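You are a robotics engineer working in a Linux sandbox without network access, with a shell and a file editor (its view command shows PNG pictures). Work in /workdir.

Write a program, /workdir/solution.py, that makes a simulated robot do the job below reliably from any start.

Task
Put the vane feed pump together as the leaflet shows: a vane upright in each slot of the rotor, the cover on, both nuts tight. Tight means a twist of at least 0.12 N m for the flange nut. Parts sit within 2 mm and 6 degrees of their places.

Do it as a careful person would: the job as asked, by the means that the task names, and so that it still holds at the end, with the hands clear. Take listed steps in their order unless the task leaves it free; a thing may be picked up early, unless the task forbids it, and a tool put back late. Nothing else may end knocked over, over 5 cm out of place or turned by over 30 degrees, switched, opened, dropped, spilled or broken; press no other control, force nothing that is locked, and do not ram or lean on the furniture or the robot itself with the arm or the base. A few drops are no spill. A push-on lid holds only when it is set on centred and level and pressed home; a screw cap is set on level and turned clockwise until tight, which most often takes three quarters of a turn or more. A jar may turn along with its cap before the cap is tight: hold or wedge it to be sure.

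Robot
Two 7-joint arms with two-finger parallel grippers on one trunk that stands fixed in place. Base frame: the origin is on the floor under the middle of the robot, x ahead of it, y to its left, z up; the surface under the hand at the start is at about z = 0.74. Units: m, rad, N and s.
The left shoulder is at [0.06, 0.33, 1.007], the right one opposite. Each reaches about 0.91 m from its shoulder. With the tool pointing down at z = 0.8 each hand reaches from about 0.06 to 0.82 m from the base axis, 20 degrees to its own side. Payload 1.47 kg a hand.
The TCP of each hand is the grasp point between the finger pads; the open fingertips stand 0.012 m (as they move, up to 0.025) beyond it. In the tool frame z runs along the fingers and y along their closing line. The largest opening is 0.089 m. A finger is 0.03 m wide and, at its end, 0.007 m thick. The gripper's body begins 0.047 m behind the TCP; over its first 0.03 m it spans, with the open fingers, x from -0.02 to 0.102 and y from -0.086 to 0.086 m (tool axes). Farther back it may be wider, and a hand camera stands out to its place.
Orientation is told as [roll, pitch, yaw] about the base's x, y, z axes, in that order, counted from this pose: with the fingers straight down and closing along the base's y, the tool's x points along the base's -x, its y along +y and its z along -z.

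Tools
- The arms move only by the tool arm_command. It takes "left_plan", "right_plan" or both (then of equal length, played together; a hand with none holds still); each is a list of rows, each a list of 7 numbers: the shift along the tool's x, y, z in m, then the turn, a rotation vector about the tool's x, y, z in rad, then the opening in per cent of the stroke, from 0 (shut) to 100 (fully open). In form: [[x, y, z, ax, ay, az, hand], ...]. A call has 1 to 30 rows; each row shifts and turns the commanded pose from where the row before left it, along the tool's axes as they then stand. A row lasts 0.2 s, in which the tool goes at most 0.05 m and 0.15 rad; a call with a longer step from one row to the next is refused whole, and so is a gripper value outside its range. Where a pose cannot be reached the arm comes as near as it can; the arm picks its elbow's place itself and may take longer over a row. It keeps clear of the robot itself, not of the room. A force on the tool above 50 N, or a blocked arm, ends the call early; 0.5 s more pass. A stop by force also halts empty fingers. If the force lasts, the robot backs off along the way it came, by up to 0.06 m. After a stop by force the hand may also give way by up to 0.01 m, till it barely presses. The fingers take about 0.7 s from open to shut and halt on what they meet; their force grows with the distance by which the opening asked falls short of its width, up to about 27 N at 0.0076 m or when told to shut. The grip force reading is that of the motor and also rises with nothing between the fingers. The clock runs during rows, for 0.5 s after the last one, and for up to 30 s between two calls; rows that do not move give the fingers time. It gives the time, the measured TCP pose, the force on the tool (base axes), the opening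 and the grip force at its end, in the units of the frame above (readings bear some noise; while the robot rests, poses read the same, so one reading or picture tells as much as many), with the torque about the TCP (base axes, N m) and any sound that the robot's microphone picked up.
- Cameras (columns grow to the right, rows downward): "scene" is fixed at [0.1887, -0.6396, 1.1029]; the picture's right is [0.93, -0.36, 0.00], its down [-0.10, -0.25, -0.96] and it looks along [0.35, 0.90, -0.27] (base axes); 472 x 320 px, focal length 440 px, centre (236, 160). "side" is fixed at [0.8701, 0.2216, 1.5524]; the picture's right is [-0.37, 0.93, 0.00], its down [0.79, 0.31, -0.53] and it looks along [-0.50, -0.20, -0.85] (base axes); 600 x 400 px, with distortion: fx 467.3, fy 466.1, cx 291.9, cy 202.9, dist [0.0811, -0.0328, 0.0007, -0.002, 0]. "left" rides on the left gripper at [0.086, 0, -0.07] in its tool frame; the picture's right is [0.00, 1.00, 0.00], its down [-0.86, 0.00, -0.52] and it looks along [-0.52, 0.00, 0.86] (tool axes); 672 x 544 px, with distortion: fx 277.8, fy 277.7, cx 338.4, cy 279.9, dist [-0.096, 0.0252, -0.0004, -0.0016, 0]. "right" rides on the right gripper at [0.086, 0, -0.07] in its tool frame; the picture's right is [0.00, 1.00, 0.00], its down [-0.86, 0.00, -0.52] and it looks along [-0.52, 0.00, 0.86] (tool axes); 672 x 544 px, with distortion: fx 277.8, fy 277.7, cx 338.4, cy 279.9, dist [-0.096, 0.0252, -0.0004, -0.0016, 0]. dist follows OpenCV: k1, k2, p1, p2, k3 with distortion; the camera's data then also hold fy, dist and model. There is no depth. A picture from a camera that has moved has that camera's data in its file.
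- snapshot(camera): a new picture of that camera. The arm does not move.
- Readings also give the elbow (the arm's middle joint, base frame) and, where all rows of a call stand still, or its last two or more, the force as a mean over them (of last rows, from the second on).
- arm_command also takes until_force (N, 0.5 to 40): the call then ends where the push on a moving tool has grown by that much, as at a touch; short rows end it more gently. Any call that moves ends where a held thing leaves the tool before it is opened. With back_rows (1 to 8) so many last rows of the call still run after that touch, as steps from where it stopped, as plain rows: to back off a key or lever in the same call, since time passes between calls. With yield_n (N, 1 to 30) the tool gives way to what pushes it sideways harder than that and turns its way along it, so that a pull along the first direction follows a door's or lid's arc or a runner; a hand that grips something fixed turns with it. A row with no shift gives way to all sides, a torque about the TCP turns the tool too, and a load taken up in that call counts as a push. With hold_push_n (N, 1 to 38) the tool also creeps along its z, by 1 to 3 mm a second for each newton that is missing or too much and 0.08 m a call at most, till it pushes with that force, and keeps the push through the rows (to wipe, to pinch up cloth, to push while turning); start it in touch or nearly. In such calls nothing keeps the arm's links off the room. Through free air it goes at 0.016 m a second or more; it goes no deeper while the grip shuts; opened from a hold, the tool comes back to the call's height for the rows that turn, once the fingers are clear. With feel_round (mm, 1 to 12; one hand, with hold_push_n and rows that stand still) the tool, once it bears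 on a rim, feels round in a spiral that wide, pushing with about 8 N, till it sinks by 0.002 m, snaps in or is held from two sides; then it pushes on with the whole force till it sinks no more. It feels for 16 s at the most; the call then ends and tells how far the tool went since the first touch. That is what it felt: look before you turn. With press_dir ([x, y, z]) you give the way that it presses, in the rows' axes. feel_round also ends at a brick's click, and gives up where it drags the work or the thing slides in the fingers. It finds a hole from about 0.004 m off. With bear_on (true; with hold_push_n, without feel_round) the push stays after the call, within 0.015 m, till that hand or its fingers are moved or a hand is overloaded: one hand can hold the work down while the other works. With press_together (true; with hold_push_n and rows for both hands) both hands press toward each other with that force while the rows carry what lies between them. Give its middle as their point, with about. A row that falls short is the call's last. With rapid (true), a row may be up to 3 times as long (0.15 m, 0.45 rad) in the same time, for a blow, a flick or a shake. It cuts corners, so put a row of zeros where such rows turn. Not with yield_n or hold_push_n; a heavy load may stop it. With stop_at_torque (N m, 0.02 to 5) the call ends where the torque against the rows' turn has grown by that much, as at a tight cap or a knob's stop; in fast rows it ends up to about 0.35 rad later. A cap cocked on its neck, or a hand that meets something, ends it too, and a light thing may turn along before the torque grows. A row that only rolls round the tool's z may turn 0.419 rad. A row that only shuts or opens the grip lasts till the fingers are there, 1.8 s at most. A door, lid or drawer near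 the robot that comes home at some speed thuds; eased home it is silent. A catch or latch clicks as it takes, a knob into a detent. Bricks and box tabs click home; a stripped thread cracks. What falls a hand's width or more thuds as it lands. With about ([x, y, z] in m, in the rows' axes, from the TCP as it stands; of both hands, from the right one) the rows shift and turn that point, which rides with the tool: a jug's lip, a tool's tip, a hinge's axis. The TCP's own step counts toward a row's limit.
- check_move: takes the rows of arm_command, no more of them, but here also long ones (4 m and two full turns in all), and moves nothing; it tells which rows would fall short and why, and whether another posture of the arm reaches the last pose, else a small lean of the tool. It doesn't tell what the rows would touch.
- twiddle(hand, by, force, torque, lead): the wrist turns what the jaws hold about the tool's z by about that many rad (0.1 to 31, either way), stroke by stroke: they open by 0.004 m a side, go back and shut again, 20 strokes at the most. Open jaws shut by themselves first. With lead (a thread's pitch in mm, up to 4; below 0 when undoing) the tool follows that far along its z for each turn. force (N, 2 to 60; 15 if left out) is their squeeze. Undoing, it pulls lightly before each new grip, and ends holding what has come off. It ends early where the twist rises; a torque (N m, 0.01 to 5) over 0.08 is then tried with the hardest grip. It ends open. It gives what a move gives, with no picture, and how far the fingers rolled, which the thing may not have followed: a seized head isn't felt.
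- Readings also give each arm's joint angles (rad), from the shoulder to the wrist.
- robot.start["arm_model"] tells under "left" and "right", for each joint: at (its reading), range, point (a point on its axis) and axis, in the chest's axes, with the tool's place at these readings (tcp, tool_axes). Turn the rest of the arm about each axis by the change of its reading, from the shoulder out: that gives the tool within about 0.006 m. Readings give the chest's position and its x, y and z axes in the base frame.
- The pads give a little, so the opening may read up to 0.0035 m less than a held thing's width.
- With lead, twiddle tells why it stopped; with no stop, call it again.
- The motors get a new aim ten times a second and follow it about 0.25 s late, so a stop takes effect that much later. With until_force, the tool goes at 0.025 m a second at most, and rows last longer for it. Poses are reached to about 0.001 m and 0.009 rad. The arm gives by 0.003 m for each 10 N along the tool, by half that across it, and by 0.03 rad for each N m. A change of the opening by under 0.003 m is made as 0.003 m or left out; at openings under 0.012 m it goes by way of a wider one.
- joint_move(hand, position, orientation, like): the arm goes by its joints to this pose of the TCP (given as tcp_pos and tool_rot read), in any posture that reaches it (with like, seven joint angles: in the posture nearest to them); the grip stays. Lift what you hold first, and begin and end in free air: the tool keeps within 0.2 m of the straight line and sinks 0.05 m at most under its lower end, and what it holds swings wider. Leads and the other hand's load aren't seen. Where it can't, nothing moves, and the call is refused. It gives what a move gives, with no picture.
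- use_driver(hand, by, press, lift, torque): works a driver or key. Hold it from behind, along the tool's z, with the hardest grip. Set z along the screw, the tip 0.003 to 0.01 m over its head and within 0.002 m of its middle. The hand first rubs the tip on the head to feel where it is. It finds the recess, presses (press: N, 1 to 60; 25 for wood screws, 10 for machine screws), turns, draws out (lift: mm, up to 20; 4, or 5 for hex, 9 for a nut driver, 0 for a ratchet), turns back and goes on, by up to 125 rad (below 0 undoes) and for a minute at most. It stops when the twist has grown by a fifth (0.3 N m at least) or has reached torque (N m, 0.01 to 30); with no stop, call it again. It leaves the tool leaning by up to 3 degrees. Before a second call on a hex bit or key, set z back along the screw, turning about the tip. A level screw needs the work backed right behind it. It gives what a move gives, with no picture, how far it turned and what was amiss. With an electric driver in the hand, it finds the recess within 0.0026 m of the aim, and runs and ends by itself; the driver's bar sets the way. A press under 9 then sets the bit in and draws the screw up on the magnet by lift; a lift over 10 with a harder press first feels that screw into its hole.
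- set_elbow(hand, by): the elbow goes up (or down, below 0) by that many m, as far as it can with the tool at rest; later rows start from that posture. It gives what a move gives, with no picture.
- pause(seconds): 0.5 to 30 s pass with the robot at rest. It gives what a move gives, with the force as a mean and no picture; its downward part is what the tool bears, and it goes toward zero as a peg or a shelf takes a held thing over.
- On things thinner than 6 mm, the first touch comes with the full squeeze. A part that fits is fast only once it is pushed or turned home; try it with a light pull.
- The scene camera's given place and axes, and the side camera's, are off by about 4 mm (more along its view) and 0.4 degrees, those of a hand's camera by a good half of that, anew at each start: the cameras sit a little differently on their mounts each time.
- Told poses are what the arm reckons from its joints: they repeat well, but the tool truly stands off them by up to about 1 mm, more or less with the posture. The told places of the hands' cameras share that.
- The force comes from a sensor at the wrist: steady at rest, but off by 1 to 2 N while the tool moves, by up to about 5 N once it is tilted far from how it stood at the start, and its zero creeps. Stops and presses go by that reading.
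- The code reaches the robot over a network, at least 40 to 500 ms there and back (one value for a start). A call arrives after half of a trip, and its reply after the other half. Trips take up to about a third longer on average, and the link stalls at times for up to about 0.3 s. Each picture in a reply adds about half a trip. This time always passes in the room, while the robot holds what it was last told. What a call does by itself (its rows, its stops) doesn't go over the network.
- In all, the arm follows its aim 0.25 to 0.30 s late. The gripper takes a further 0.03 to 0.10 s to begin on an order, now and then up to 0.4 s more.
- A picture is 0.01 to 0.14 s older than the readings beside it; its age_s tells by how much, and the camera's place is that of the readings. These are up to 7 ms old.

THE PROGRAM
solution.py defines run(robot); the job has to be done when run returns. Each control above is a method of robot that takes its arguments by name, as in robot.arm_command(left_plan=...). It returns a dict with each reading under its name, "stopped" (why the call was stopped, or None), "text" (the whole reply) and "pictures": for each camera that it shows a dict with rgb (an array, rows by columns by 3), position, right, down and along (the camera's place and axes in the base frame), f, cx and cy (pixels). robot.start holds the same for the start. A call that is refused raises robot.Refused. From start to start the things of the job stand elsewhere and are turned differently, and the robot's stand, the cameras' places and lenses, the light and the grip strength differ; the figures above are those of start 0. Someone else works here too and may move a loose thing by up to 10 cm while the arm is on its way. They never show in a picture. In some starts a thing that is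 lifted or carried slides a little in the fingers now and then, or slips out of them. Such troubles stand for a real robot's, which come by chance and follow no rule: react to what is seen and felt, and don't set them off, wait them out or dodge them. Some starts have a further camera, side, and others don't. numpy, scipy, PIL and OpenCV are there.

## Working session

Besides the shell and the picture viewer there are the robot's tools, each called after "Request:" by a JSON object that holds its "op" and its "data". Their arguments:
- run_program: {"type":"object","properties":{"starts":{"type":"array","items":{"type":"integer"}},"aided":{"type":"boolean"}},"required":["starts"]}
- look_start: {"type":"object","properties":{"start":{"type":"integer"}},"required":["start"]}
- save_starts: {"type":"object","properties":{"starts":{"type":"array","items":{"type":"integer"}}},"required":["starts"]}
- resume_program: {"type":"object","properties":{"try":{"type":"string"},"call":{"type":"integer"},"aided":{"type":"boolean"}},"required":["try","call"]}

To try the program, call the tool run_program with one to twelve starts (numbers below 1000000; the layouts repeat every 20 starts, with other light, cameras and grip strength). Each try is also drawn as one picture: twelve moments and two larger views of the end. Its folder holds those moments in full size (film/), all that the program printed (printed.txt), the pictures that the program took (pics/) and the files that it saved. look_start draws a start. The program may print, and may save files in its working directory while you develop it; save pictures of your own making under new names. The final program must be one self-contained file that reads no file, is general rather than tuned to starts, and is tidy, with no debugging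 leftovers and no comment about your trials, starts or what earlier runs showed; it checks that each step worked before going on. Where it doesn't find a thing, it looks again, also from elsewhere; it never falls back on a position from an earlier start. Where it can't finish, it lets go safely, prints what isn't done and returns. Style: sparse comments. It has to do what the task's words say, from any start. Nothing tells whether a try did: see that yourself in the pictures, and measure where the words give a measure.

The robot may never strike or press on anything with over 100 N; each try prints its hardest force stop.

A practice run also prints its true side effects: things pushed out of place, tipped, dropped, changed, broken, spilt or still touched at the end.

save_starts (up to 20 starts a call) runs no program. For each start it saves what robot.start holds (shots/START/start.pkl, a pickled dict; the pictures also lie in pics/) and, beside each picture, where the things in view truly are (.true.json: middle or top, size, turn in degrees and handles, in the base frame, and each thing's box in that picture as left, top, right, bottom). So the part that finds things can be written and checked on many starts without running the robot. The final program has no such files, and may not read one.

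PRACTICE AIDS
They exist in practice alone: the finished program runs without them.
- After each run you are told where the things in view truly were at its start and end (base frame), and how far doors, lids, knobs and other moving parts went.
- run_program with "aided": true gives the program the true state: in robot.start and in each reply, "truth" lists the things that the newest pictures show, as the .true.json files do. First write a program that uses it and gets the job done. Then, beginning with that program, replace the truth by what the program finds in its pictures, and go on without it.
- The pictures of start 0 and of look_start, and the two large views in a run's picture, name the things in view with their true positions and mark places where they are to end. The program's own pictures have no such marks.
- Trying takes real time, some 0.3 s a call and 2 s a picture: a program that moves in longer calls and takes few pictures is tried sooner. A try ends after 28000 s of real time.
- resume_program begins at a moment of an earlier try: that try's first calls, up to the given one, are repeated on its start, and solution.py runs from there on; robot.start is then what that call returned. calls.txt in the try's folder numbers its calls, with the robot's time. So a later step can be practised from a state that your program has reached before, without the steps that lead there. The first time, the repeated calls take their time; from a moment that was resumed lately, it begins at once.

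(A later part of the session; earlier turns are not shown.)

```bash
cd /workdir/dev; cat build.py x_log.py x_run.py show.py t_plan.py data.py truth.py; ls ../ ../runs 2>/dev/null | head -60
```

```text
import glob,sys
src=''.join(open(f).read() for f in sorted(glob.glob('/workdir/dev/src/*.py')))
open('/workdir/dev/main.py','w').write(src)
extra=''.join('\n\n'+open(f).read() for f in sys.argv[1:])
open('/workdir/solution.py','w').write(src.rstrip('\n')+'\n'+extra)
import pickle, time
LOG = []
def look(self, tag=''):
    picture = self.robot.snapshot(camera=self.hand)["pictures"][self.hand]
    meta = {k: v for k, v in picture.items() if k != 'rgb'}
    LOG.append(dict(tag=tag, hand=self.hand, pos=self.pose.pos, rot=self.pose.rot, width=self.width, joints=self.joints, meta=meta,
                    bias=self.bias, mount=(self.mount.pos, self.mount.rot), wood=self.wood,
                    png=cv2.imencode('.png', np.ascontiguousarray(picture['rgb']))[1].tobytes()))
    print(f'[v{len(LOG) - 1}]', end='')
    return View(picture, self)
Arm.look = look
FITS = []
_refine = refine
SHAPES = dict(RING=RING, ROTOR=ROTOR, VANE=VANE, COVER=COVER, NUT=NUT, HOUSING=HOUSING, PLATE=PLATE, BOARD=BOARD)
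def _name(shape): return next(k for k, v in SHAPES.items() if v is shape)
def refine(shape, start, views, others=(), *a, **k):
    body = _refine(shape, start, views, others, *a, **k)
    FITS.append(dict(at=len(LOG) - 1, shape=_name(shape), start=(start.pos, start.rot), pose=(body.pose.pos, body.pose.rot), support=body.support,
                     bias=views[-1].arm.bias, n=len(views), others=[(_name(o.shape), o.pose.pos, o.pose.rot) for o in others], a=a, k=k))
    return body
def dump(name='views.pkl'):
    pickle.dump(LOG, open(name, 'wb'))
    pickle.dump(FITS, open('fits.pkl', 'wb'))


class Counted:
    def __init__(self, robot, calls=0):
        self._robot, self.calls, self.Refused, self.start, self.last = robot, calls, robot.Refused, robot.start, {}
    def __getattr__(self, name):
        def call(**k):
            self.calls += 1
            self.last = getattr(self._robot, name)(**k)
            return self.last
        return call

def _pack(o):
    if isinstance(o, Shape): return ('#shape', _name(o))
    if isinstance(o, Counted): return ('#robot',)
    if isinstance(o, (Pose, Body, Arm, Bench, Fitter, Plan, Grip)): return ('#obj', type(o).__name__, id(o), {k: _pack(v) for k, v in vars(o).items()})
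    if isinstance(o, list): return [_pack(v) for v in o]
    return o

def _unpack(o, robot, memo):
    if isinstance(o, list): return [_unpack(v, robot, memo) for v in o]
    if isinstance(o, tuple) and o and isinstance(o[0], str) and o[0][0] == '#':
        if o[0] == '#shape': return SHAPES[o[1]]
        if o[0] == '#robot': return robot
        if o[2] not in memo:
            memo[o[2]] = x = object.__new__(globals()[o[1]])
            vars(x).update({k: _unpack(v, robot, memo) for k, v in o[3].items()})
        return memo[o[2]]
    return o

CHECKS = {}
def checkpoint(fitter, *more):
    CHECKS[fitter.robot.calls] = __import__('zlib').compress(pickle.dumps(_pack([fitter, *more])))
    print(f'<{fitter.robot.calls}>', end='')

def restore(robot, run, call):
    import glob, zlib
    c = pickle.load(open(sorted(glob.glob(f'/workdir/runs/{run}*/checks.pkl'))[0], 'rb'))[call]
    return _unpack(pickle.loads(zlib.decompress(c)), Counted(robot, call) if robot else None, {})

_dump = dump
def dump():
    _dump()
    pickle.dump(CHECKS, open('checks.pkl', 'wb'))

_fit, _insert = Fitter.fit, Fitter.insert
def fit(self, *a):
    checkpoint(self)
    return _fit(self, *a)
def insert(self, *a):
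    checkpoint(self, *a)
    return _insert(self, *a)
Fitter.fit, Fitter.insert = fit, insert
def run(robot):
    fitter = Fitter(Counted(robot))
    try:
        fitter.assemble()
    except Trouble as e:
        print('TROUBLE', e)
    finally:
        dump()
"""show.py run view[:shape]... -> crops with the fitted outlines"""
from main import *
import pickle,sys,glob
from mont import mont
np.set_printoptions(precision=2,suppress=True,linewidth=200)
SH=dict(RING=RING,ROTOR=ROTOR,VANE=VANE,COVER=COVER,NUT=NUT,HOUSING=HOUSING,PLATE=PLATE,BOARD=BOARD)
class A: pass
def runlog(run):
    d=sorted(glob.glob(f'/workdir/runs/{run}*'))[0]
    return pickle.load(open(d+'/views.pkl','rb')),pickle.load(open(d+'/fits.pkl','rb'))
def view_of(e,bias=None):
    a=A(); a.hand=e['hand']; a.pose=Pose(e['pos'],e['rot']); a.width=e['width']; a.bias=e['bias']; a.mount=Pose(*e['mount']); a.wood=e['wood']
    v=View(dict(e['meta'],rgb=cv2.imdecode(np.frombuffer(e['png'],np.uint8),1)),a)
    if bias is not None: a.bias=bias
    return v
def bgr(v): return np.ascontiguousarray(v.image.astype(np.uint8)[...,::-1])
def crop(v,centre,half=40,zoom=6,edges=(),gamma=0.7):
    c=np.round(v.project(np.asarray(centre))).astype(int)
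    im=cv2.copyMakeBorder(bgr(v),400,400,400,400,0); c=np.clip(c,-300,[970,840])
    im=im[c[1]-half+400:c[1]+half+400,c[0]-half+400:c[0]+half+400]
    im=(255*(cv2.resize(im,None,fx=zoom,fy=zoom,interpolation=cv2.INTER_CUBIC)/255.)**gamma).astype('uint8')
    for pts,col in zip(edges,[(0,0,255),(0,255,0),(255,128,0),(0,255,255)]*9):
        for p in (v.project(pts)-c+half+0.5)*zoom-0.5:
            cv2.circle(im,tuple(np.round(p*16).astype(int)),12,col,-1,cv2.LINE_AA,4)
    return im
def tile(L,F,k,half=60,size=420,draw=True):
    v=view_of(L[k]); fs=[f for f in F if f['at']==k][-4:]
    E=[visible_edges(SH[f['shape']],Pose(*f['pose']),v,[Body(SH[n],Pose(p,r)) for n,p,r in f['others']])[0] for f in fs]
    small=[f for f in fs if f['shape']!='HOUSING']
    c=small[0]['pose'][0] if small else v.tool@(0,0,0.035)
    im=crop(v,c,half,size/2/half,E if draw else ())
    cv2.putText(im,str(k),(4,16),0,0.6,(0,255,255),2)
    return im
if __name__=='__main__':
    L,F=runlog(sys.argv[1]); ims=[]
    for a in sys.argv[2:]:
        k,*h=a.split(':')
        if h and h[0]=='full': ims.append(bgr(view_of(L[int(k)])))
        else: ims.append(tile(L,F,int(k),int(h[0]) if h else 60,draw=len(h)<2))
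    mont(ims,min(len(ims),3 if ims[0].shape[1]<500 else 2))
from data import *
import sys
F=pickle.load(open('found.pkl','rb'))
def bench_of(i):
    arms,V=scene(i); a=arms['left']; vs=[v for v in V if v.tag[:3] in('sur','hou')]
    b=Bench.__new__(Bench); b.arms=[arms['right'],arms['left']]; b.housing=Body(HOUSING,Pose(a.H.pos)); b.board=Pose((*a.B.pos[:2],BOARD_Z),a.B.pose.rot); b.fitted=[]
    b.loose=[Body(KIND[k],p) for k,p in F[i]]
    b.clutter,_=clutter_map(colour_map(vs,TABLE_Z+3*MM,b.fixed),b.board)
    return b
if __name__=='__main__':
  for i in IDS:
    b=bench_of(i); out=[]; t=time.time()
    for shape in (RING,ROTOR,VANE,VANE,VANE,VANE,COVER,NUT,NUT):
        T=seats(b,shape); part=[p for p in b.loose if p.shape is shape][0]; s=NAMES[shape].split()[-1][:2]
        for k in range(4):
            p=plan_fit(b,part)
            if p: s+=f" {p.arm.hand[0]}{p.cost:.1f}"; break
            p=plan_stand(b,part); w='STAND'
            if not p: p=plan_shift(b,part); w='SHIFT'
            if not p: s+=f' NONE t{math.degrees(part.pose.tilt):.0f}'; break
            s+=f" {w}:{p.arm.hand[0]}{p.cost:.1f}"+(f"/{p.arm.slew(p.target@p.grip.pose):.1f}" if w=='STAND' else '')
            part.pose=p.target if p.target.tilt<2.5 else p.target.turned(x=PI)
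        out.append(s)
        b.loose.remove(part); b.fitted.append(Body(shape,p.target if p else T[0]))
    print(i,round(time.time()-t,1),'; '.join(out))
from main import *
import pickle,glob,time
from mont import mont
from truth import truth
np.set_printoptions(precision=2,suppress=True,linewidth=200)
class Rb: pass
def load(path,i=None):
    log=pickle.load(open(path,'rb'))
    rb=Rb(); rb.start=pickle.load(open(f'/workdir/shots/{(i or 0)%20}/start.pkl','rb'))
    arms={h:Arm(rb,h) for h in ('left','right')}
    V=[]
    for e in log:
        a=arms[e['hand']]; a.pose=Pose(e['pos'],e['rot']); a.width=e['width']
        pic=dict(e['meta'],rgb=cv2.imdecode(np.frombuffer(e['png'],np.uint8),1))
        v=View(pic,a); v.tag=e['tag']; v.width=e['width']; v.entry=e; V.append(v)
    return arms,V
def survey(i):
    return load([f for f in sorted(glob.glob(f'/workdir/runs/00[67]_start{i}/views.pkl'))][-1],i)
def bgr(v): return np.ascontiguousarray(v.image.astype(np.uint8)[...,::-1])
def crop(v,centre,half=40,zoom=6,bodies=(),gamma=0.7,edges=None):
    c=np.round(v.project(np.asarray(centre))).astype(int)
    im=cv2.copyMakeBorder(bgr(v),400,400,400,400,0); c=np.clip(c,-300,[970,840])
    im=im[c[1]-half+400:c[1]+half+400,c[0]-half+400:c[0]+half+400]
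    im=(255*(cv2.resize(im,None,fx=zoom,fy=zoom,interpolation=cv2.INTER_CUBIC)/255.)**gamma).astype('uint8')
    P=[visible_edges(b.shape,b.pose,v,[o for o in bodies if o is not b])[0] for b in bodies]
    if edges is not None: P.append(edges)
    for pts in P:
        for p in (v.project(pts)-c+half+0.5)*zoom-0.5:
            cv2.circle(im,tuple(np.round(p*16).astype(int)),12,(0,0,255),-1,cv2.LINE_AA,4)
    return im
IDS=[0,1,2,3,5,6,7,8,9,11,12,15,16,17]
def start(i): return pickle.load(open(f'/workdir/shots/{i}/start.pkl','rb'))
_cal=None
def scene(i):
    global _cal
    _cal=_cal or pickle.load(open('/workdir/dev/cal.pkl','rb'))
    arms,V=survey(i)
    for h,a in arms.items(): a.mount,H,B=_cal[i,h]; a.H=Body(HOUSING,H); a.B=Body(BOARD,B); a.wood=wood_colour([v for v in V if v.arm is a and v.tag[:3] in('sur','hou')],B,[a.H,Body(PLATE,H)])
    h=[t for t in truth(i) if t['name']=='feed pump housing']
    W=np.r_[(np.round((a.H.pos[:2]-[.045,.025])/.05)*.05+[.045,.025]),.81]
    for a in arms.values():
        a.bias=W-a.H.pos; a.H.pose=a.H.pose.moved(*a.bias); a.B.pose=a.B.pose.moved(*a.bias)
    return arms,V
KIND={'bronze vane':VANE,'feed pump cover':COVER,'flange nut':NUT,'liner ring':RING,'slotted rotor':ROTOR}
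def parts(i): return [t for t in truth(i) if t['name'] in KIND]
import pickle,json,glob
NAMES=('bronze vane','feed pump cover','feed pump housing','flange nut','liner ring','slotted rotor','short job board')
def truth(i):
    seen={}
    for f in glob.glob(f'/workdir/shots/{i}/pics/*.true.json'):
        for t in json.load(open(f))['things']:
            t=dict(t); t.pop('box',None)
            seen[json.dumps(t)]=t
    return [seen[k] for k in sorted(seen)]
if __name__=='__main__':
  for i in range(20):
    T=truth(i)
    h=[t for t in T if t['name']=='feed pump housing']
    print('==',i,h[0]['centre'] if h else None, h[0]['yaw'] if h else None, [t['name'] for t in T if t['name'] not in NAMES and 'carton' not in t['name']])
    for t in T:
        if t['name'] in NAMES[:6] and t['name']!='feed pump housing' and (t['tilt']>0 or i>=11): print('   ',t['name'],t['centre'],t['yaw'],t['tilt'],t['foot_top_z'])
../:
dev
pics
runs
shots
solution.py
start0

../runs:
002_start0
003_start0
004_start0
005_start0
006_start0
006_start1
007_start11
007_start12
007_start15
007_start16
007_start17
007_start2
007_start3
007_start5
007_start6
007_start7
007_start8
007_start9
008_start2
009_start2
010_start2
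011_start2
012_start14
012_start22
012_start4
013_start2
```

View /workdir/start0/pics/000_scene.png

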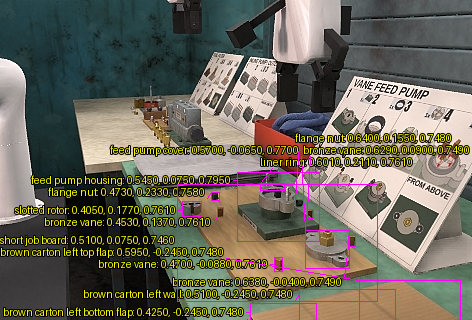

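```bash
cd /workdir; ls runs/008_start2 runs/010_start2 runs/011_start2; tail -c 3500 runs/008_start2/printed.txt; echo ------; tail -c 2500 runs/010_start2/printed.txt; echo -----; tail -c 2500 runs/011_start2/printed.txt; cat dev/x_t.py
```

```text
runs/008_start2:
calls.txt
film
film.png
fits.pkl
pics
printed.txt
solution.py
views.pkl

runs/010_start2:
calls.txt
film
film.png
pics
printed.txt
solution.py

runs/011_start2:
calls.txt
film
film.png
pics
printed.txt
solution.py
-0.47 -0.03  0.69  0.03 -0.57 -0.41] 0.67 housing [ 0.26  0.44  1.25 -0.01 -0.    0.06] 0.72
 at entry [-0.16 -0.76  0.29 -0.02  0.27  0.32]
 down False 16.0 0.0 [  0.24  -0.4  -16.    -0.02   0.27   0.32] [-0.1 -0.3  0.7] 14.1
[v50]clock: 487.8
left_tcp_pos: [0.3303, 0.3578, 1.0381]
left_tool_rot: [-0.002, 0.002, -2.725]
left_wrist_force: [0.2, 1.2, -0.3]
left_mean force: [0.19, 1.13, -0.22]
left_moment: [-0.16, 0.02, 0.0]
left_width: 0.0883
left_finger_force: 0.1
left_joint angles: [2.396, 0.826, -2.702, 2.436, 0.318, 1.485, -0.047]
left_elbow: [-0.06, 0.1892, 1.2409]
right_tcp_pos: [0.4944, 0.0192, 0.8617]
right_tool_rot: [-0.003, 0.002, 1.084]
right_wrist_force: [0.1, -0.1, 0.1]
right_mean force: [0.14, 0.03, 0.01]
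right_moment: [0.0, 0.04, 0.01]
right_width: 0.0224
right_finger_force: 0.0
right_joint angles: [0.805,  [ -0.78   0.28 -10.01  -0.44  -0.21 147.81]
clock: 533.6
left_tcp_pos: [0.3303, 0.3578, 1.0381]
left_tool_rot: [-0.002, 0.002, -2.725]
left_wrist_force: [0.2, 0.9, -0.1]
left_mean force: [0.13, 0.92, -0.16]
left_moment: [-0.12, 0.03, 0.0]
left_width: 0.0883
left_finger_force: 0.1
left_joint angles: [2.395, 0.827, -2.7, 2.436, 0.319, 1.485, -0.049]
left_elbow: [-0.059, 0.189, 1.2401]
right_tcp_pos: [0.4945, 0.0192, 0.8587]
right_tool_rot: [0.012, 0.009, 1.721]
right_wrist_force: [-0.1, 0.0, 0.1]
right_mean force: [-0.14, 0.03, 0.09]
right_moment: [-0.02, 0.0, 0.0]
right_width: 0.0224
right_finger_force: 0.0
right_joint angles: [0.806, 0. [ -0.71   0.32  -7.01  -1.12  -0.82 111.31]
clock: 579.4
left_tcp_pos: [0.3303, 0.3578, 1.0381]
left_tool_rot: [-0.002, 0.002, -2.725]
left_wrist_force: [0.0, 1.0, -0.1]
left_mean force: [-0.04, 0.96, -0.2]
left_moment: [-0.14, -0.01, 0.01]
left_width: 0.0883
left_finger_force: 0.1
left_joint angles: [2.393, 0.827, -2.7, 2.436, 0.319, 1.485, -0.051]
left_elbow: [-0.059, 0.189, 1.2401]
right_tcp_pos: [0.4945, 0.0191, 0.8562]
right_tool_rot: [0.019, -0.005, 2.285]
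right_wrist_force: [0.4, 0.0, 0.2]
right_mean force: [0.43, 0.03, 0.15]
right_moment: [-0.02, 0.07, 0.0]
right_width: 0.0224
right_finger_force: 0.0
right_joint angles: [0.67, 0 [-0.77  0.39 -4.51 -0.73 -1.47 78.99]
clock: 603.8
left_tcp_pos: [0.3303, 0.3578, 1.0381]
left_tool_rot: [-0.002, 0.002, -2.725]
left_wrist_force: [-0.1, 1.0, -0.3]
left_mean force: [0.01, 1.02, -0.24]
left_moment: [-0.13, -0.01, 0.01]
left_width: 0.0883
left_finger_force: 0.0
left_joint angles: [2.391, 0.827, -2.698, 2.436, 0.319, 1.487, -0.051]
left_elbow: [-0.059, 0.188, 1.2401]
right_tcp_pos: [0.4952, 0.019, 0.8545]
right_tool_rot: [0.012, -0.016, 2.96]
right_wrist_force: [0.2, -0.4, 0.0]
right_mean force: [0.21, -0.41, -0.09]
right_moment: [0.05, 0.04, -0.01]
right_width: 0.0228
right_finger_force: 0.1
right_joint angles: [0. [-0.23  0.82 -2.8  -0.2  -1.56 40.31]
clock: 622.2
left_tcp_pos: [0.3303, 0.3578, 1.0381]
left_tool_rot: [-0.002, 0.002, -2.725]
left_wrist_force: [0.1, 1.1, -0.3]
left_mean force: [0.09, 1.11, -0.27]
left_moment: [-0.15, 0.02, 0.01]
left_width: 0.0883
left_finger_force: 0.1
left_joint angles: [2.391, 0.827, -2.698, 2.436, 0.321, 1.487, -0.051]
left_elbow: [-0.059, 0.188, 1.2401]
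right_tcp_pos: [0.4952, 0.0185, 0.8539]
right_tool_rot: [0.015, -0.005, 2.114]
right_wrist_force: [-0.1, -0.2, 0.3]
right_mean force: [-0.13, -0.24, 0.29]
right_moment: [0.03, -0.01, 0.01]
right_width: 0.0243
right_finger_force: 0.0
right_joint angles: [0 [-0.48  1.25 -2.2  -0.52 -1.38 88.79]
[v51] check [-0.01  0.14  1.29  0.95 -0.73  6.28] 0.62 0.72
------
    [(-90.0, 0.811), (-82.0, 0.822), (-25.0, 0.822)]
0.12 616.2 [0.4949, 0.0189, 0.8544] 0.0243 [-0.03, 0.02, 0.0] ['fingers rolled: 0.297', 'strokes: 2', 'stopped: the twist at the wrist rose to the torque asked for']    [(-90.0, 0.811), (-110.0, 0.822), (-25.0, 0.822)]
0.2 631.0 [0.4948, 0.0188, 0.8543] 0.0243 [0.02, -0.02, -0.01] ['fingers rolled: 0.716', 'strokes: 2', 'stopped: the twist at the wrist rose to the torque asked for']    [(-91.0, 0.811), (-146.0, 0.822), (-25.0, 0.822)]
0.2 642.1 [0.4946, 0.019, 0.8542] 0.0224 [0.0, -0.04, 0.0] ['fingers rolled: 0.035', 'strokes: 2', 'stopped: the twist at the wrist rose to the torque asked for']    [(-91.0, 0.811), (-152.0, 0.822), (-25.0, 0.822)]
0.25 653.7 [0.4946, 0.0189, 0.8542] 0.0224 [-0.02, 0.06, 0.0] ['fingers rolled: 0.035', 'strokes: 2', 'stopped: the twist at the wrist rose to the torque asked for']    [(-91.0, 0.811), (-163.0, 0.822), (-25.0, 0.822)]
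0.25 665.3 [0.4946, 0.0191, 0.8542] 0.0224 [0.01, 0.03, 0.0] ['fingers rolled: 0.017', 'strokes: 2', 'stopped: the twist at the wrist rose to the torque asked for']    [(-91.0, 0.811), (-171.0, 0.822), (-25.0, 0.822)]
0.3 676.9 [0.4946, 0.0194, 0.8542] 0.0224 [0.07, 0.04, 0.0] ['fingers rolled: 0.035', 'strokes: 2', 'stopped: the twist at the wrist rose to the torque asked for']    [(-91.0, 0.811), (179.0, 0.822), (-25.0, 0.822)]
0.3 705.9 [0.4946, 0.0185, 0.8543] 0.0224 [-0.02, 0.06, 0.01] ['fingers rolled: 2.007', 'strokes: 4']    [(-91.0, 0.811), (177.0, 0.822), (-25.0, 0.822)]
0.4 727.1 [0.4951, 0.0185, 0.854] 0.0224 [-0.01, 0.01, 0.01] ['fingers rolled: 2.007', 'strokes: 2']    [(-91.0, 0.811), (177.0, 0.822), (-25.0, 0.822)]
0.4 749.4 [0.4949, 0.0191, 0.8535] 0.0232 [0.03, 0.01, 0.01] ['fingers rolled: 2.007', 'strokes: 3']    [(-91.0, 0.811), (176.0, 0.822), (-25.0, 0.822)]
0.6 770.0 [0.4939, 0.0182, 0.853] 0.0236 [0.06, 0.0, 0.01] ['fingers rolled: 2.007', 'strokes: 2']    [(-91.0, 0.811), (176.0, 0.822), (-25.0, 0.822)]
-----
1.5 plain 8/4 rest2 mean [-0.54 -0.43  0.52 -0.07 -0.06 -0.19] sd [0.24 0.35 0.32 0.06 0.   0.  ] max lat 1.1
1.5 plain 8/8 rest0 mean [-0.37 -0.6   0.69 -0.   -0.07 -0.19] sd [0.33 0.31 0.28 0.   0.04 0.  ] max lat 1.32
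1.5 plain 8/8 rest2 mean [-0.53 -0.66  0.97 -0.01 -0.06 -0.19] sd [0.23 0.22 0.19 0.04 0.   0.  ] max lat 1.22
1.5 force 10/2 mean [-0.55 -0.32  0.96 -0.04 -0.06 -0.19] sd [0.39 0.33 0.81 0.06 0.   0.  ] max lat 1.3
1.5 force 10/5 mean [ 0.13  0.08 -0.09 -0.   -0.06 -0.19] sd [0.33 0.32 0.36 0.   0.   0.  ] max lat 0.8
1.5 force 9/3 mean [ 0.16 -0.05 -0.01 -0.   -0.06 -0.19] sd [0.17 0.26 0.2  0.   0.   0.  ] max lat 0.58
   idle [-0.07  0.08 -0.1  -0.11 -0.06 -0.19] [ 1.4   0.41 -0.89  1.72  0.34  1.17 -1.87]
   idle [-0.07  0.08 -0.1  -0.11 -0.06 -0.19] [ 1.4   0.41 -0.89  1.72  0.34  1.17 -1.87]
   idle [-0.07  0.08 -0.1  -0.11 -0.06 -0.19] [ 1.4   0.41 -0.89  1.72  0.34  1.17 -1.87]
   idle [-0.07  0.08 -0.1  -0.11 -0.06 -0.19] [ 1.4   0.41 -0.89  1.72  0.34  1.17 -1.87]
   idle [-0.07  0.08 -0.1  -0.11 -0.06 -0.19] [ 1.4   0.41 -0.89  1.72  0.34  1.17 -1.87]
4.0 plain 8/4 rest2 mean [-0.63 -0.09  0.66  0.    0.23 -0.01] sd [0.27 0.29 0.27 0.   0.   0.  ] max lat 1.0
4.0 plain 8/8 rest0 mean [-0.78  0.04  0.96 -0.01  0.21  0.02] sd [0.35 0.33 0.21 0.04 0.04 0.05] max lat 1.39
4.0 plain 8/8 rest2 mean [-0.81  0.02  0.81  0.    0.23 -0.01] sd [0.27 0.08 0.17 0.   0.   0.  ] max lat 1.32
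4.0 force 10/2 mean [-0.36 -0.05  1.29 -0.    0.23  0.  ] sd [0.73 0.3  0.91 0.   0.   0.04] max lat 1.48
4.0 force 10/5 mean [ 0.69 -0.3  -0.04 -0.01  0.23  0.02] sd [0.3  0.2  0.23 0.04 0.   0.05] max lat 1.3
4.0 force 9/3 mean [ 0.64 -0.28  0.02 -0.01  0.23  0.06] sd [0.29 0.26 0.27 0.04 0.   0.06] max lat 0.95
   idle [ 0.62 -0.44 -0.5   0.    0.23 -0.01] [ 1.66  0.71 -1.35  1.69  0.71  1.33  0.4 ]
   idle [ 0.6  -0.54 -0.5   0.    0.23 -0.01] [ 1.66  0.71 -1.35  1.69  0.71  1.33  0.4 ]
   idle [ 0.6  -0.54 -0.5   0.    0.23 -0.01] [ 1.66  0.71 -1.35  1.69  0.71  1.33  0.4 ]
   idle [ 0.6  -0.54 -0.5   0.    0.23 -0.01] [ 1.66  0.71 -1.35  1.69  0.71  1.33  0.4 ]
   idle [ 0.6  -0.54 -0.5   0.    0.23 -0.01] [ 1.66  0.71 -1.35  1.69  0.71  1.33  0.4 ]
def run(robot):
    np.set_printoptions(precision=2, suppress=True, linewidth=200)
    arms = [Arm(robot, h) for h in ('right', 'left')]
    arms[1].park()
    arm = arms[0]
    out = open('log.txt', 'w')
    print(arm.shoulder, [np.round(r, 2) for r in robot.start['arm_model']['right']['range']], file=out)
    for xy in ((0.445, -0.075), (0.495, 0.025), (0.545, 0.125), (0.445, 0.125)):
        base = arm.upright((*xy, 0.93), PI)
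        arm.travel(base)
        for d in (-60, -40, -20, 0, 20, 40, 60, 80):
            up = arm.upright((*xy, 0.93), PI + math.radians(d))
            goal = Pose((*xy, 0.84), up.turned(y=PI / 2).rot)
            poses = arm.path([up, Pose(up.pos, goal.rot), goal], 0.04)
            poses = poses[::2] + poses[-1:]
            r = robot.check_move(right_plan=arm.rows(poses))
            print(xy, d, round(math.degrees(math.atan2(goal.rot[1, 2], goal.rot[0, 2]))), round(arm.stretch(goal), 2), r['text'][:260].replace('\n', ' | '), file=out)
    for xy, d in (((0.445, -0.075), 0), ((0.495, 0.025), 0), ((0.495, 0.025), 30), ((0.495, 0.025), -30)):
        up = arm.upright((*xy, 0.93), PI + math.radians(d))
        arm.travel(up)
        goal = Pose((*xy, 0.90), up.turned(y=PI / 2).rot)
        arm.move(Pose(up.pos, goal.rot), goal, rest=10)
        print(xy, d, dd(goal, arm.pose), arm.joints, arm.force, arm.halted, file=out)
        robot.pause(seconds=10)
        arm.move(Pose(up.pos, goal.rot), up)
    out.close()
```

```bash
cd /workdir; cat runs/012_start4/printed.txt | cut -c1-220 | head -90
```

```text
[v0][v1][v2][v3][v4][v5][v6][v7][v8][v9]<22>liner ring left [314.72  83.36 760.35] cost 0.04 w 54.0 side 0.0 lift 0.0
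[v10] measure 1 [ 0.2  -0.02  1.04 -0.   -0.    0.03] 0.81
[v11] measure 2 [ 0.07 -0.06 -0.39 -0.   -0.    0.88] 0.86
 gripped 54.0 [ 0.04  0.07  0.29 -0.   -0.02 -0.1 ] [0.  0.5 0.3]
<30>[v12] sight: hand [-0.27  0.08  0.12  0.03 -0.06 -0.08] 0.88 housing [-0.09 -0.1  -0.06  0.01 -0.02 -0.25] 0.83
 at entry [-0.06 -0.18  0.57 -0.21 -0.11 -0.26]
 down False -0.17 0.0 [ 0.36 -0.32  0.17 -0.21 -0.11 -0.26] [0.  0.  0.5] 54.0
[v13] check [ 0.16 -0.   -0.39 -0.05 -0.06  0.52] 0.87 0.82
<39>rotor left [488.94 142.38 760.93] cost 0.26 w 38.4 side 0.0 lift 6.9
[v14] measure 1 [-0.19  0.2  -1.66 -0.    0.   -0.12] 0.93
[v15] measure 2 [ 0.08  0.23  0.42 -0.01 -0.    0.01] 0.91
 gripped 38.4 [-0.62  0.44 -0.12 -0.22  0.03  0.02] [0.1 0.  0.1]
<47>[v16] sight: hand [ 0.03  0.03 -0.62 -0.09  1.27  0.16] 0.94 housing [-0.06  0.07 -0.01 -0.    0.01 -0.08] 0.76
 at entry [-0.48  0.18 -0.   -0.09  0.2   0.11]
 down True 7.61 6.9 [-0.04  0.2  -7.61 -0.09  0.2   0.11] [ 0.3  0.3 -0.4] 38.4
[v17] check [ 0.23  0.3  -1.34 -0.97  0.19 -0.18] 0.99 0.79
<56>vane left [ 346.62 -126.53  760.94] cost 0.22 w 6.0 side 4.0 lift 8.31
[v18] measure 1 [-0.47 -0.3  -0.02  0.    0.    1.8 ] 0.95
[v19] measure 2 [ 0.09  0.02 -0.13 -0.    0.   -0.72] 0.96
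 gripped 6.0 [ 0.36 -0.05 -0.27  0.17 -0.    0.14] [0.2 0.2 0.2]
<64>[v20] sight: hand [-0.15  0.    0.09 -0.   -0.96  0.  ] 1.0 housing [-0.48  0.12 -0.5   0.01  0.02 -0.13] 0.7
   rotor [ 0.23 -0.04 -0.03  0.    0.   -1.45] 0.82
 at entry [-0.85  0.32 -0.82 -0.06  0.04  0.04]
 down True 9.0 8.31 [ 0.28 -0.03 -9.   -0.01 -0.08  0.04] [-0.2  0.8  0. ] 6.0
[v21] check [-0.03  0.13  0.98 -0.84 -0.27 -2.94] 0.68 0.72
<73>vane left [ 418.66 -142.67  760.94] cost 0.24 w 6.0 side 4.0 lift 8.31
[v22] measure 1 [-0.21  0.04 -0.29  0.   -0.    1.77] 0.99
[v23] measure 2 [ 0.09 -0.1  -0.35  0.   -0.   -2.03] 0.99
 gripped 6.0 [ 0.77  0.25 -0.65  0.17 -0.11 -0.02] [-0.1  0.3  0.3]
<81>[v24] sight: hand [-0.12  0.   -0.17 -0.   -1.68  0.01] 1.0 housing [ 0.15  0.3  -0.05 -0.   -0.   -0.1 ] 0.78
   rotor [-0.2  -0.04 -0.01 -0.   -0.   -1.08] 0.74
 at entry [ 0.53 -0.19 -0.32  0.11 -0.08  0.11]
 down True 9.43 8.31 [ 0.68 -0.02 -9.42  0.11 -0.08  0.11] [ 0.2 -0.2  0. ] 6.0
[v25] check [-0.01 -0.23  0.39 -0.15 -0.12 -4.3 ] 0.81 0.79
<90>vane left [441.89 128.42 760.97] cost 0.61 w 6.0 side 4.0 lift 8.31
[v26] measure 1 [ 0.41 -0.06 -0.12  0.    0.   -2.44] 0.91
[v27] measure 2 [-0.05  0.23 -0.41 -0.    0.   -0.22] 0.89
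 gripped 6.0 [-0.08 -0.09 -1.12 -0.17 -0.11  0.1 ] [0.2 0.  0.3]
<98>[v28] sight: hand [-0.21  0.    0.04 -0.   -0.85  0.  ] 0.93 housing [-0.1  -0.31 -0.02  0.   -0.02 -0.15] 0.68
   rotor [ 0.42 -0.18 -0.05  0.   -0.   -1.12] 0.8
 at entry [-0.29  0.05 -0.74 -0.24  0.04 -0.12]
 down True 9.24 8.31 [ 0.12  0.07 -9.24 -0.24  0.04 -0.12] [0.1 0.3 0. ] 6.0
[v29] check [ 0.08 -0.39 -1.07  0.74  0.49  3.45] 0.83 0.7
<107>vane left [ 538.98 -144.52  748.94] cost 1.41 w 6.0 side 4.0 lift 8.31
[v30] measure 1 [-0.33 -0.09 -0.07  0.   -0.   -0.95] 1.0
[v31] measure 2 [ 0.11  0.01 -0.42 -0.    0.   -0.12] 1.0
 gripped 6.0 [ 0.27 -0.16 -1.    0.11 -0.11 -0.16] [0.1 0.3 0.5]
<115>[v32] sight: hand [-0.16 -0.   -0.09  0.   -0.13 -0.04] 0.92 housing [-0.16  0.07 -0.3   0.02 -0.   -0.15] 0.81
   rotor [ 0.24 -0.37 -0.04 -0.    0.    0.11] 0.79
 at entry [-0.11  0.55 -1.39  0.12 -0.11  0.08]
 down True 9.69 8.31 [-0.41  0.64 -9.69  0.12 -0.11  0.08] [0.5 0.  0.1] 6.0
[v33] check [-0.11 -0.03 -0.7  -1.05 -0.53 -4.7 ] 0.8 0.79
<124>cover left [ 470.83 -113.87  751.88] cost 0.11 w 21.0 side 0.0 lift 0.0
[v34] measure 1 [-0.26  0.37 -0.93 -0.   -0.   -0.2 ] 0.8
[v35] measure 2 [ 0.06 -0.01  0.62  0.   -0.    0.11] 0.8
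 gripped 22.0 [-0.36  1.1  -1.38  0.07 -0.15  0.04] [0.2 0.3 0.2]
<132>[v36] sight: hand [ 0.53 -0.03 -0.94  0.19  0.19  0.08] 0.79 housing [ 0.09  0.13 -0.39  0.01 -0.02 -0.13] 0.76
 at entry [ 0.16  0.66 -1.    0.09  0.17  0.12]
 down True 0.3 0.0 [-0.33  0.72 -0.3   0.21  0.17  0.12] [-0.2 -0.1  1.6] 22.0
[v37] check [-0.51 -0.09 -0.54 -0.09 -0.2   0.04] 0.77 0.83
<141>flange nut left [344.67 -50.58 757.98] cost 1.06 w 14.2 side 0.0 lift 0.0
[v38] measure 1 [ 0.24 -0.34  0.33  0.   -0.    9.2 ] 0.86
[v39] measure 2 [ 0.06  0.05 -0.07  0.    0.   -2.24] 0.79
 gripped 14.0 [-0.69  0.31 -1.13  0.11  0.23  0.09] [0.2 0.2 0. ]
<149>[v40] sight: hand [-0.49  0.04  0.33 -0.   -0.28 -0.05] 0.59 housing [ 0.29 -0.04  0.88 -0.01 -0.02 -0.14] 0.73
 at entry [-0.98  0.45 -0.92 -0.23  0.04 -0.09]
 down False 6.51 0.0 [-0.46  0.05 -6.52 -0.23  0.04 -0.09] [0.4 0.6 0.7] 14.0
[v41] check [-0.12  0.01  1.23  0.37  1.94  1.95] 0.46 0.79
<158>TROUBLE no plan
```

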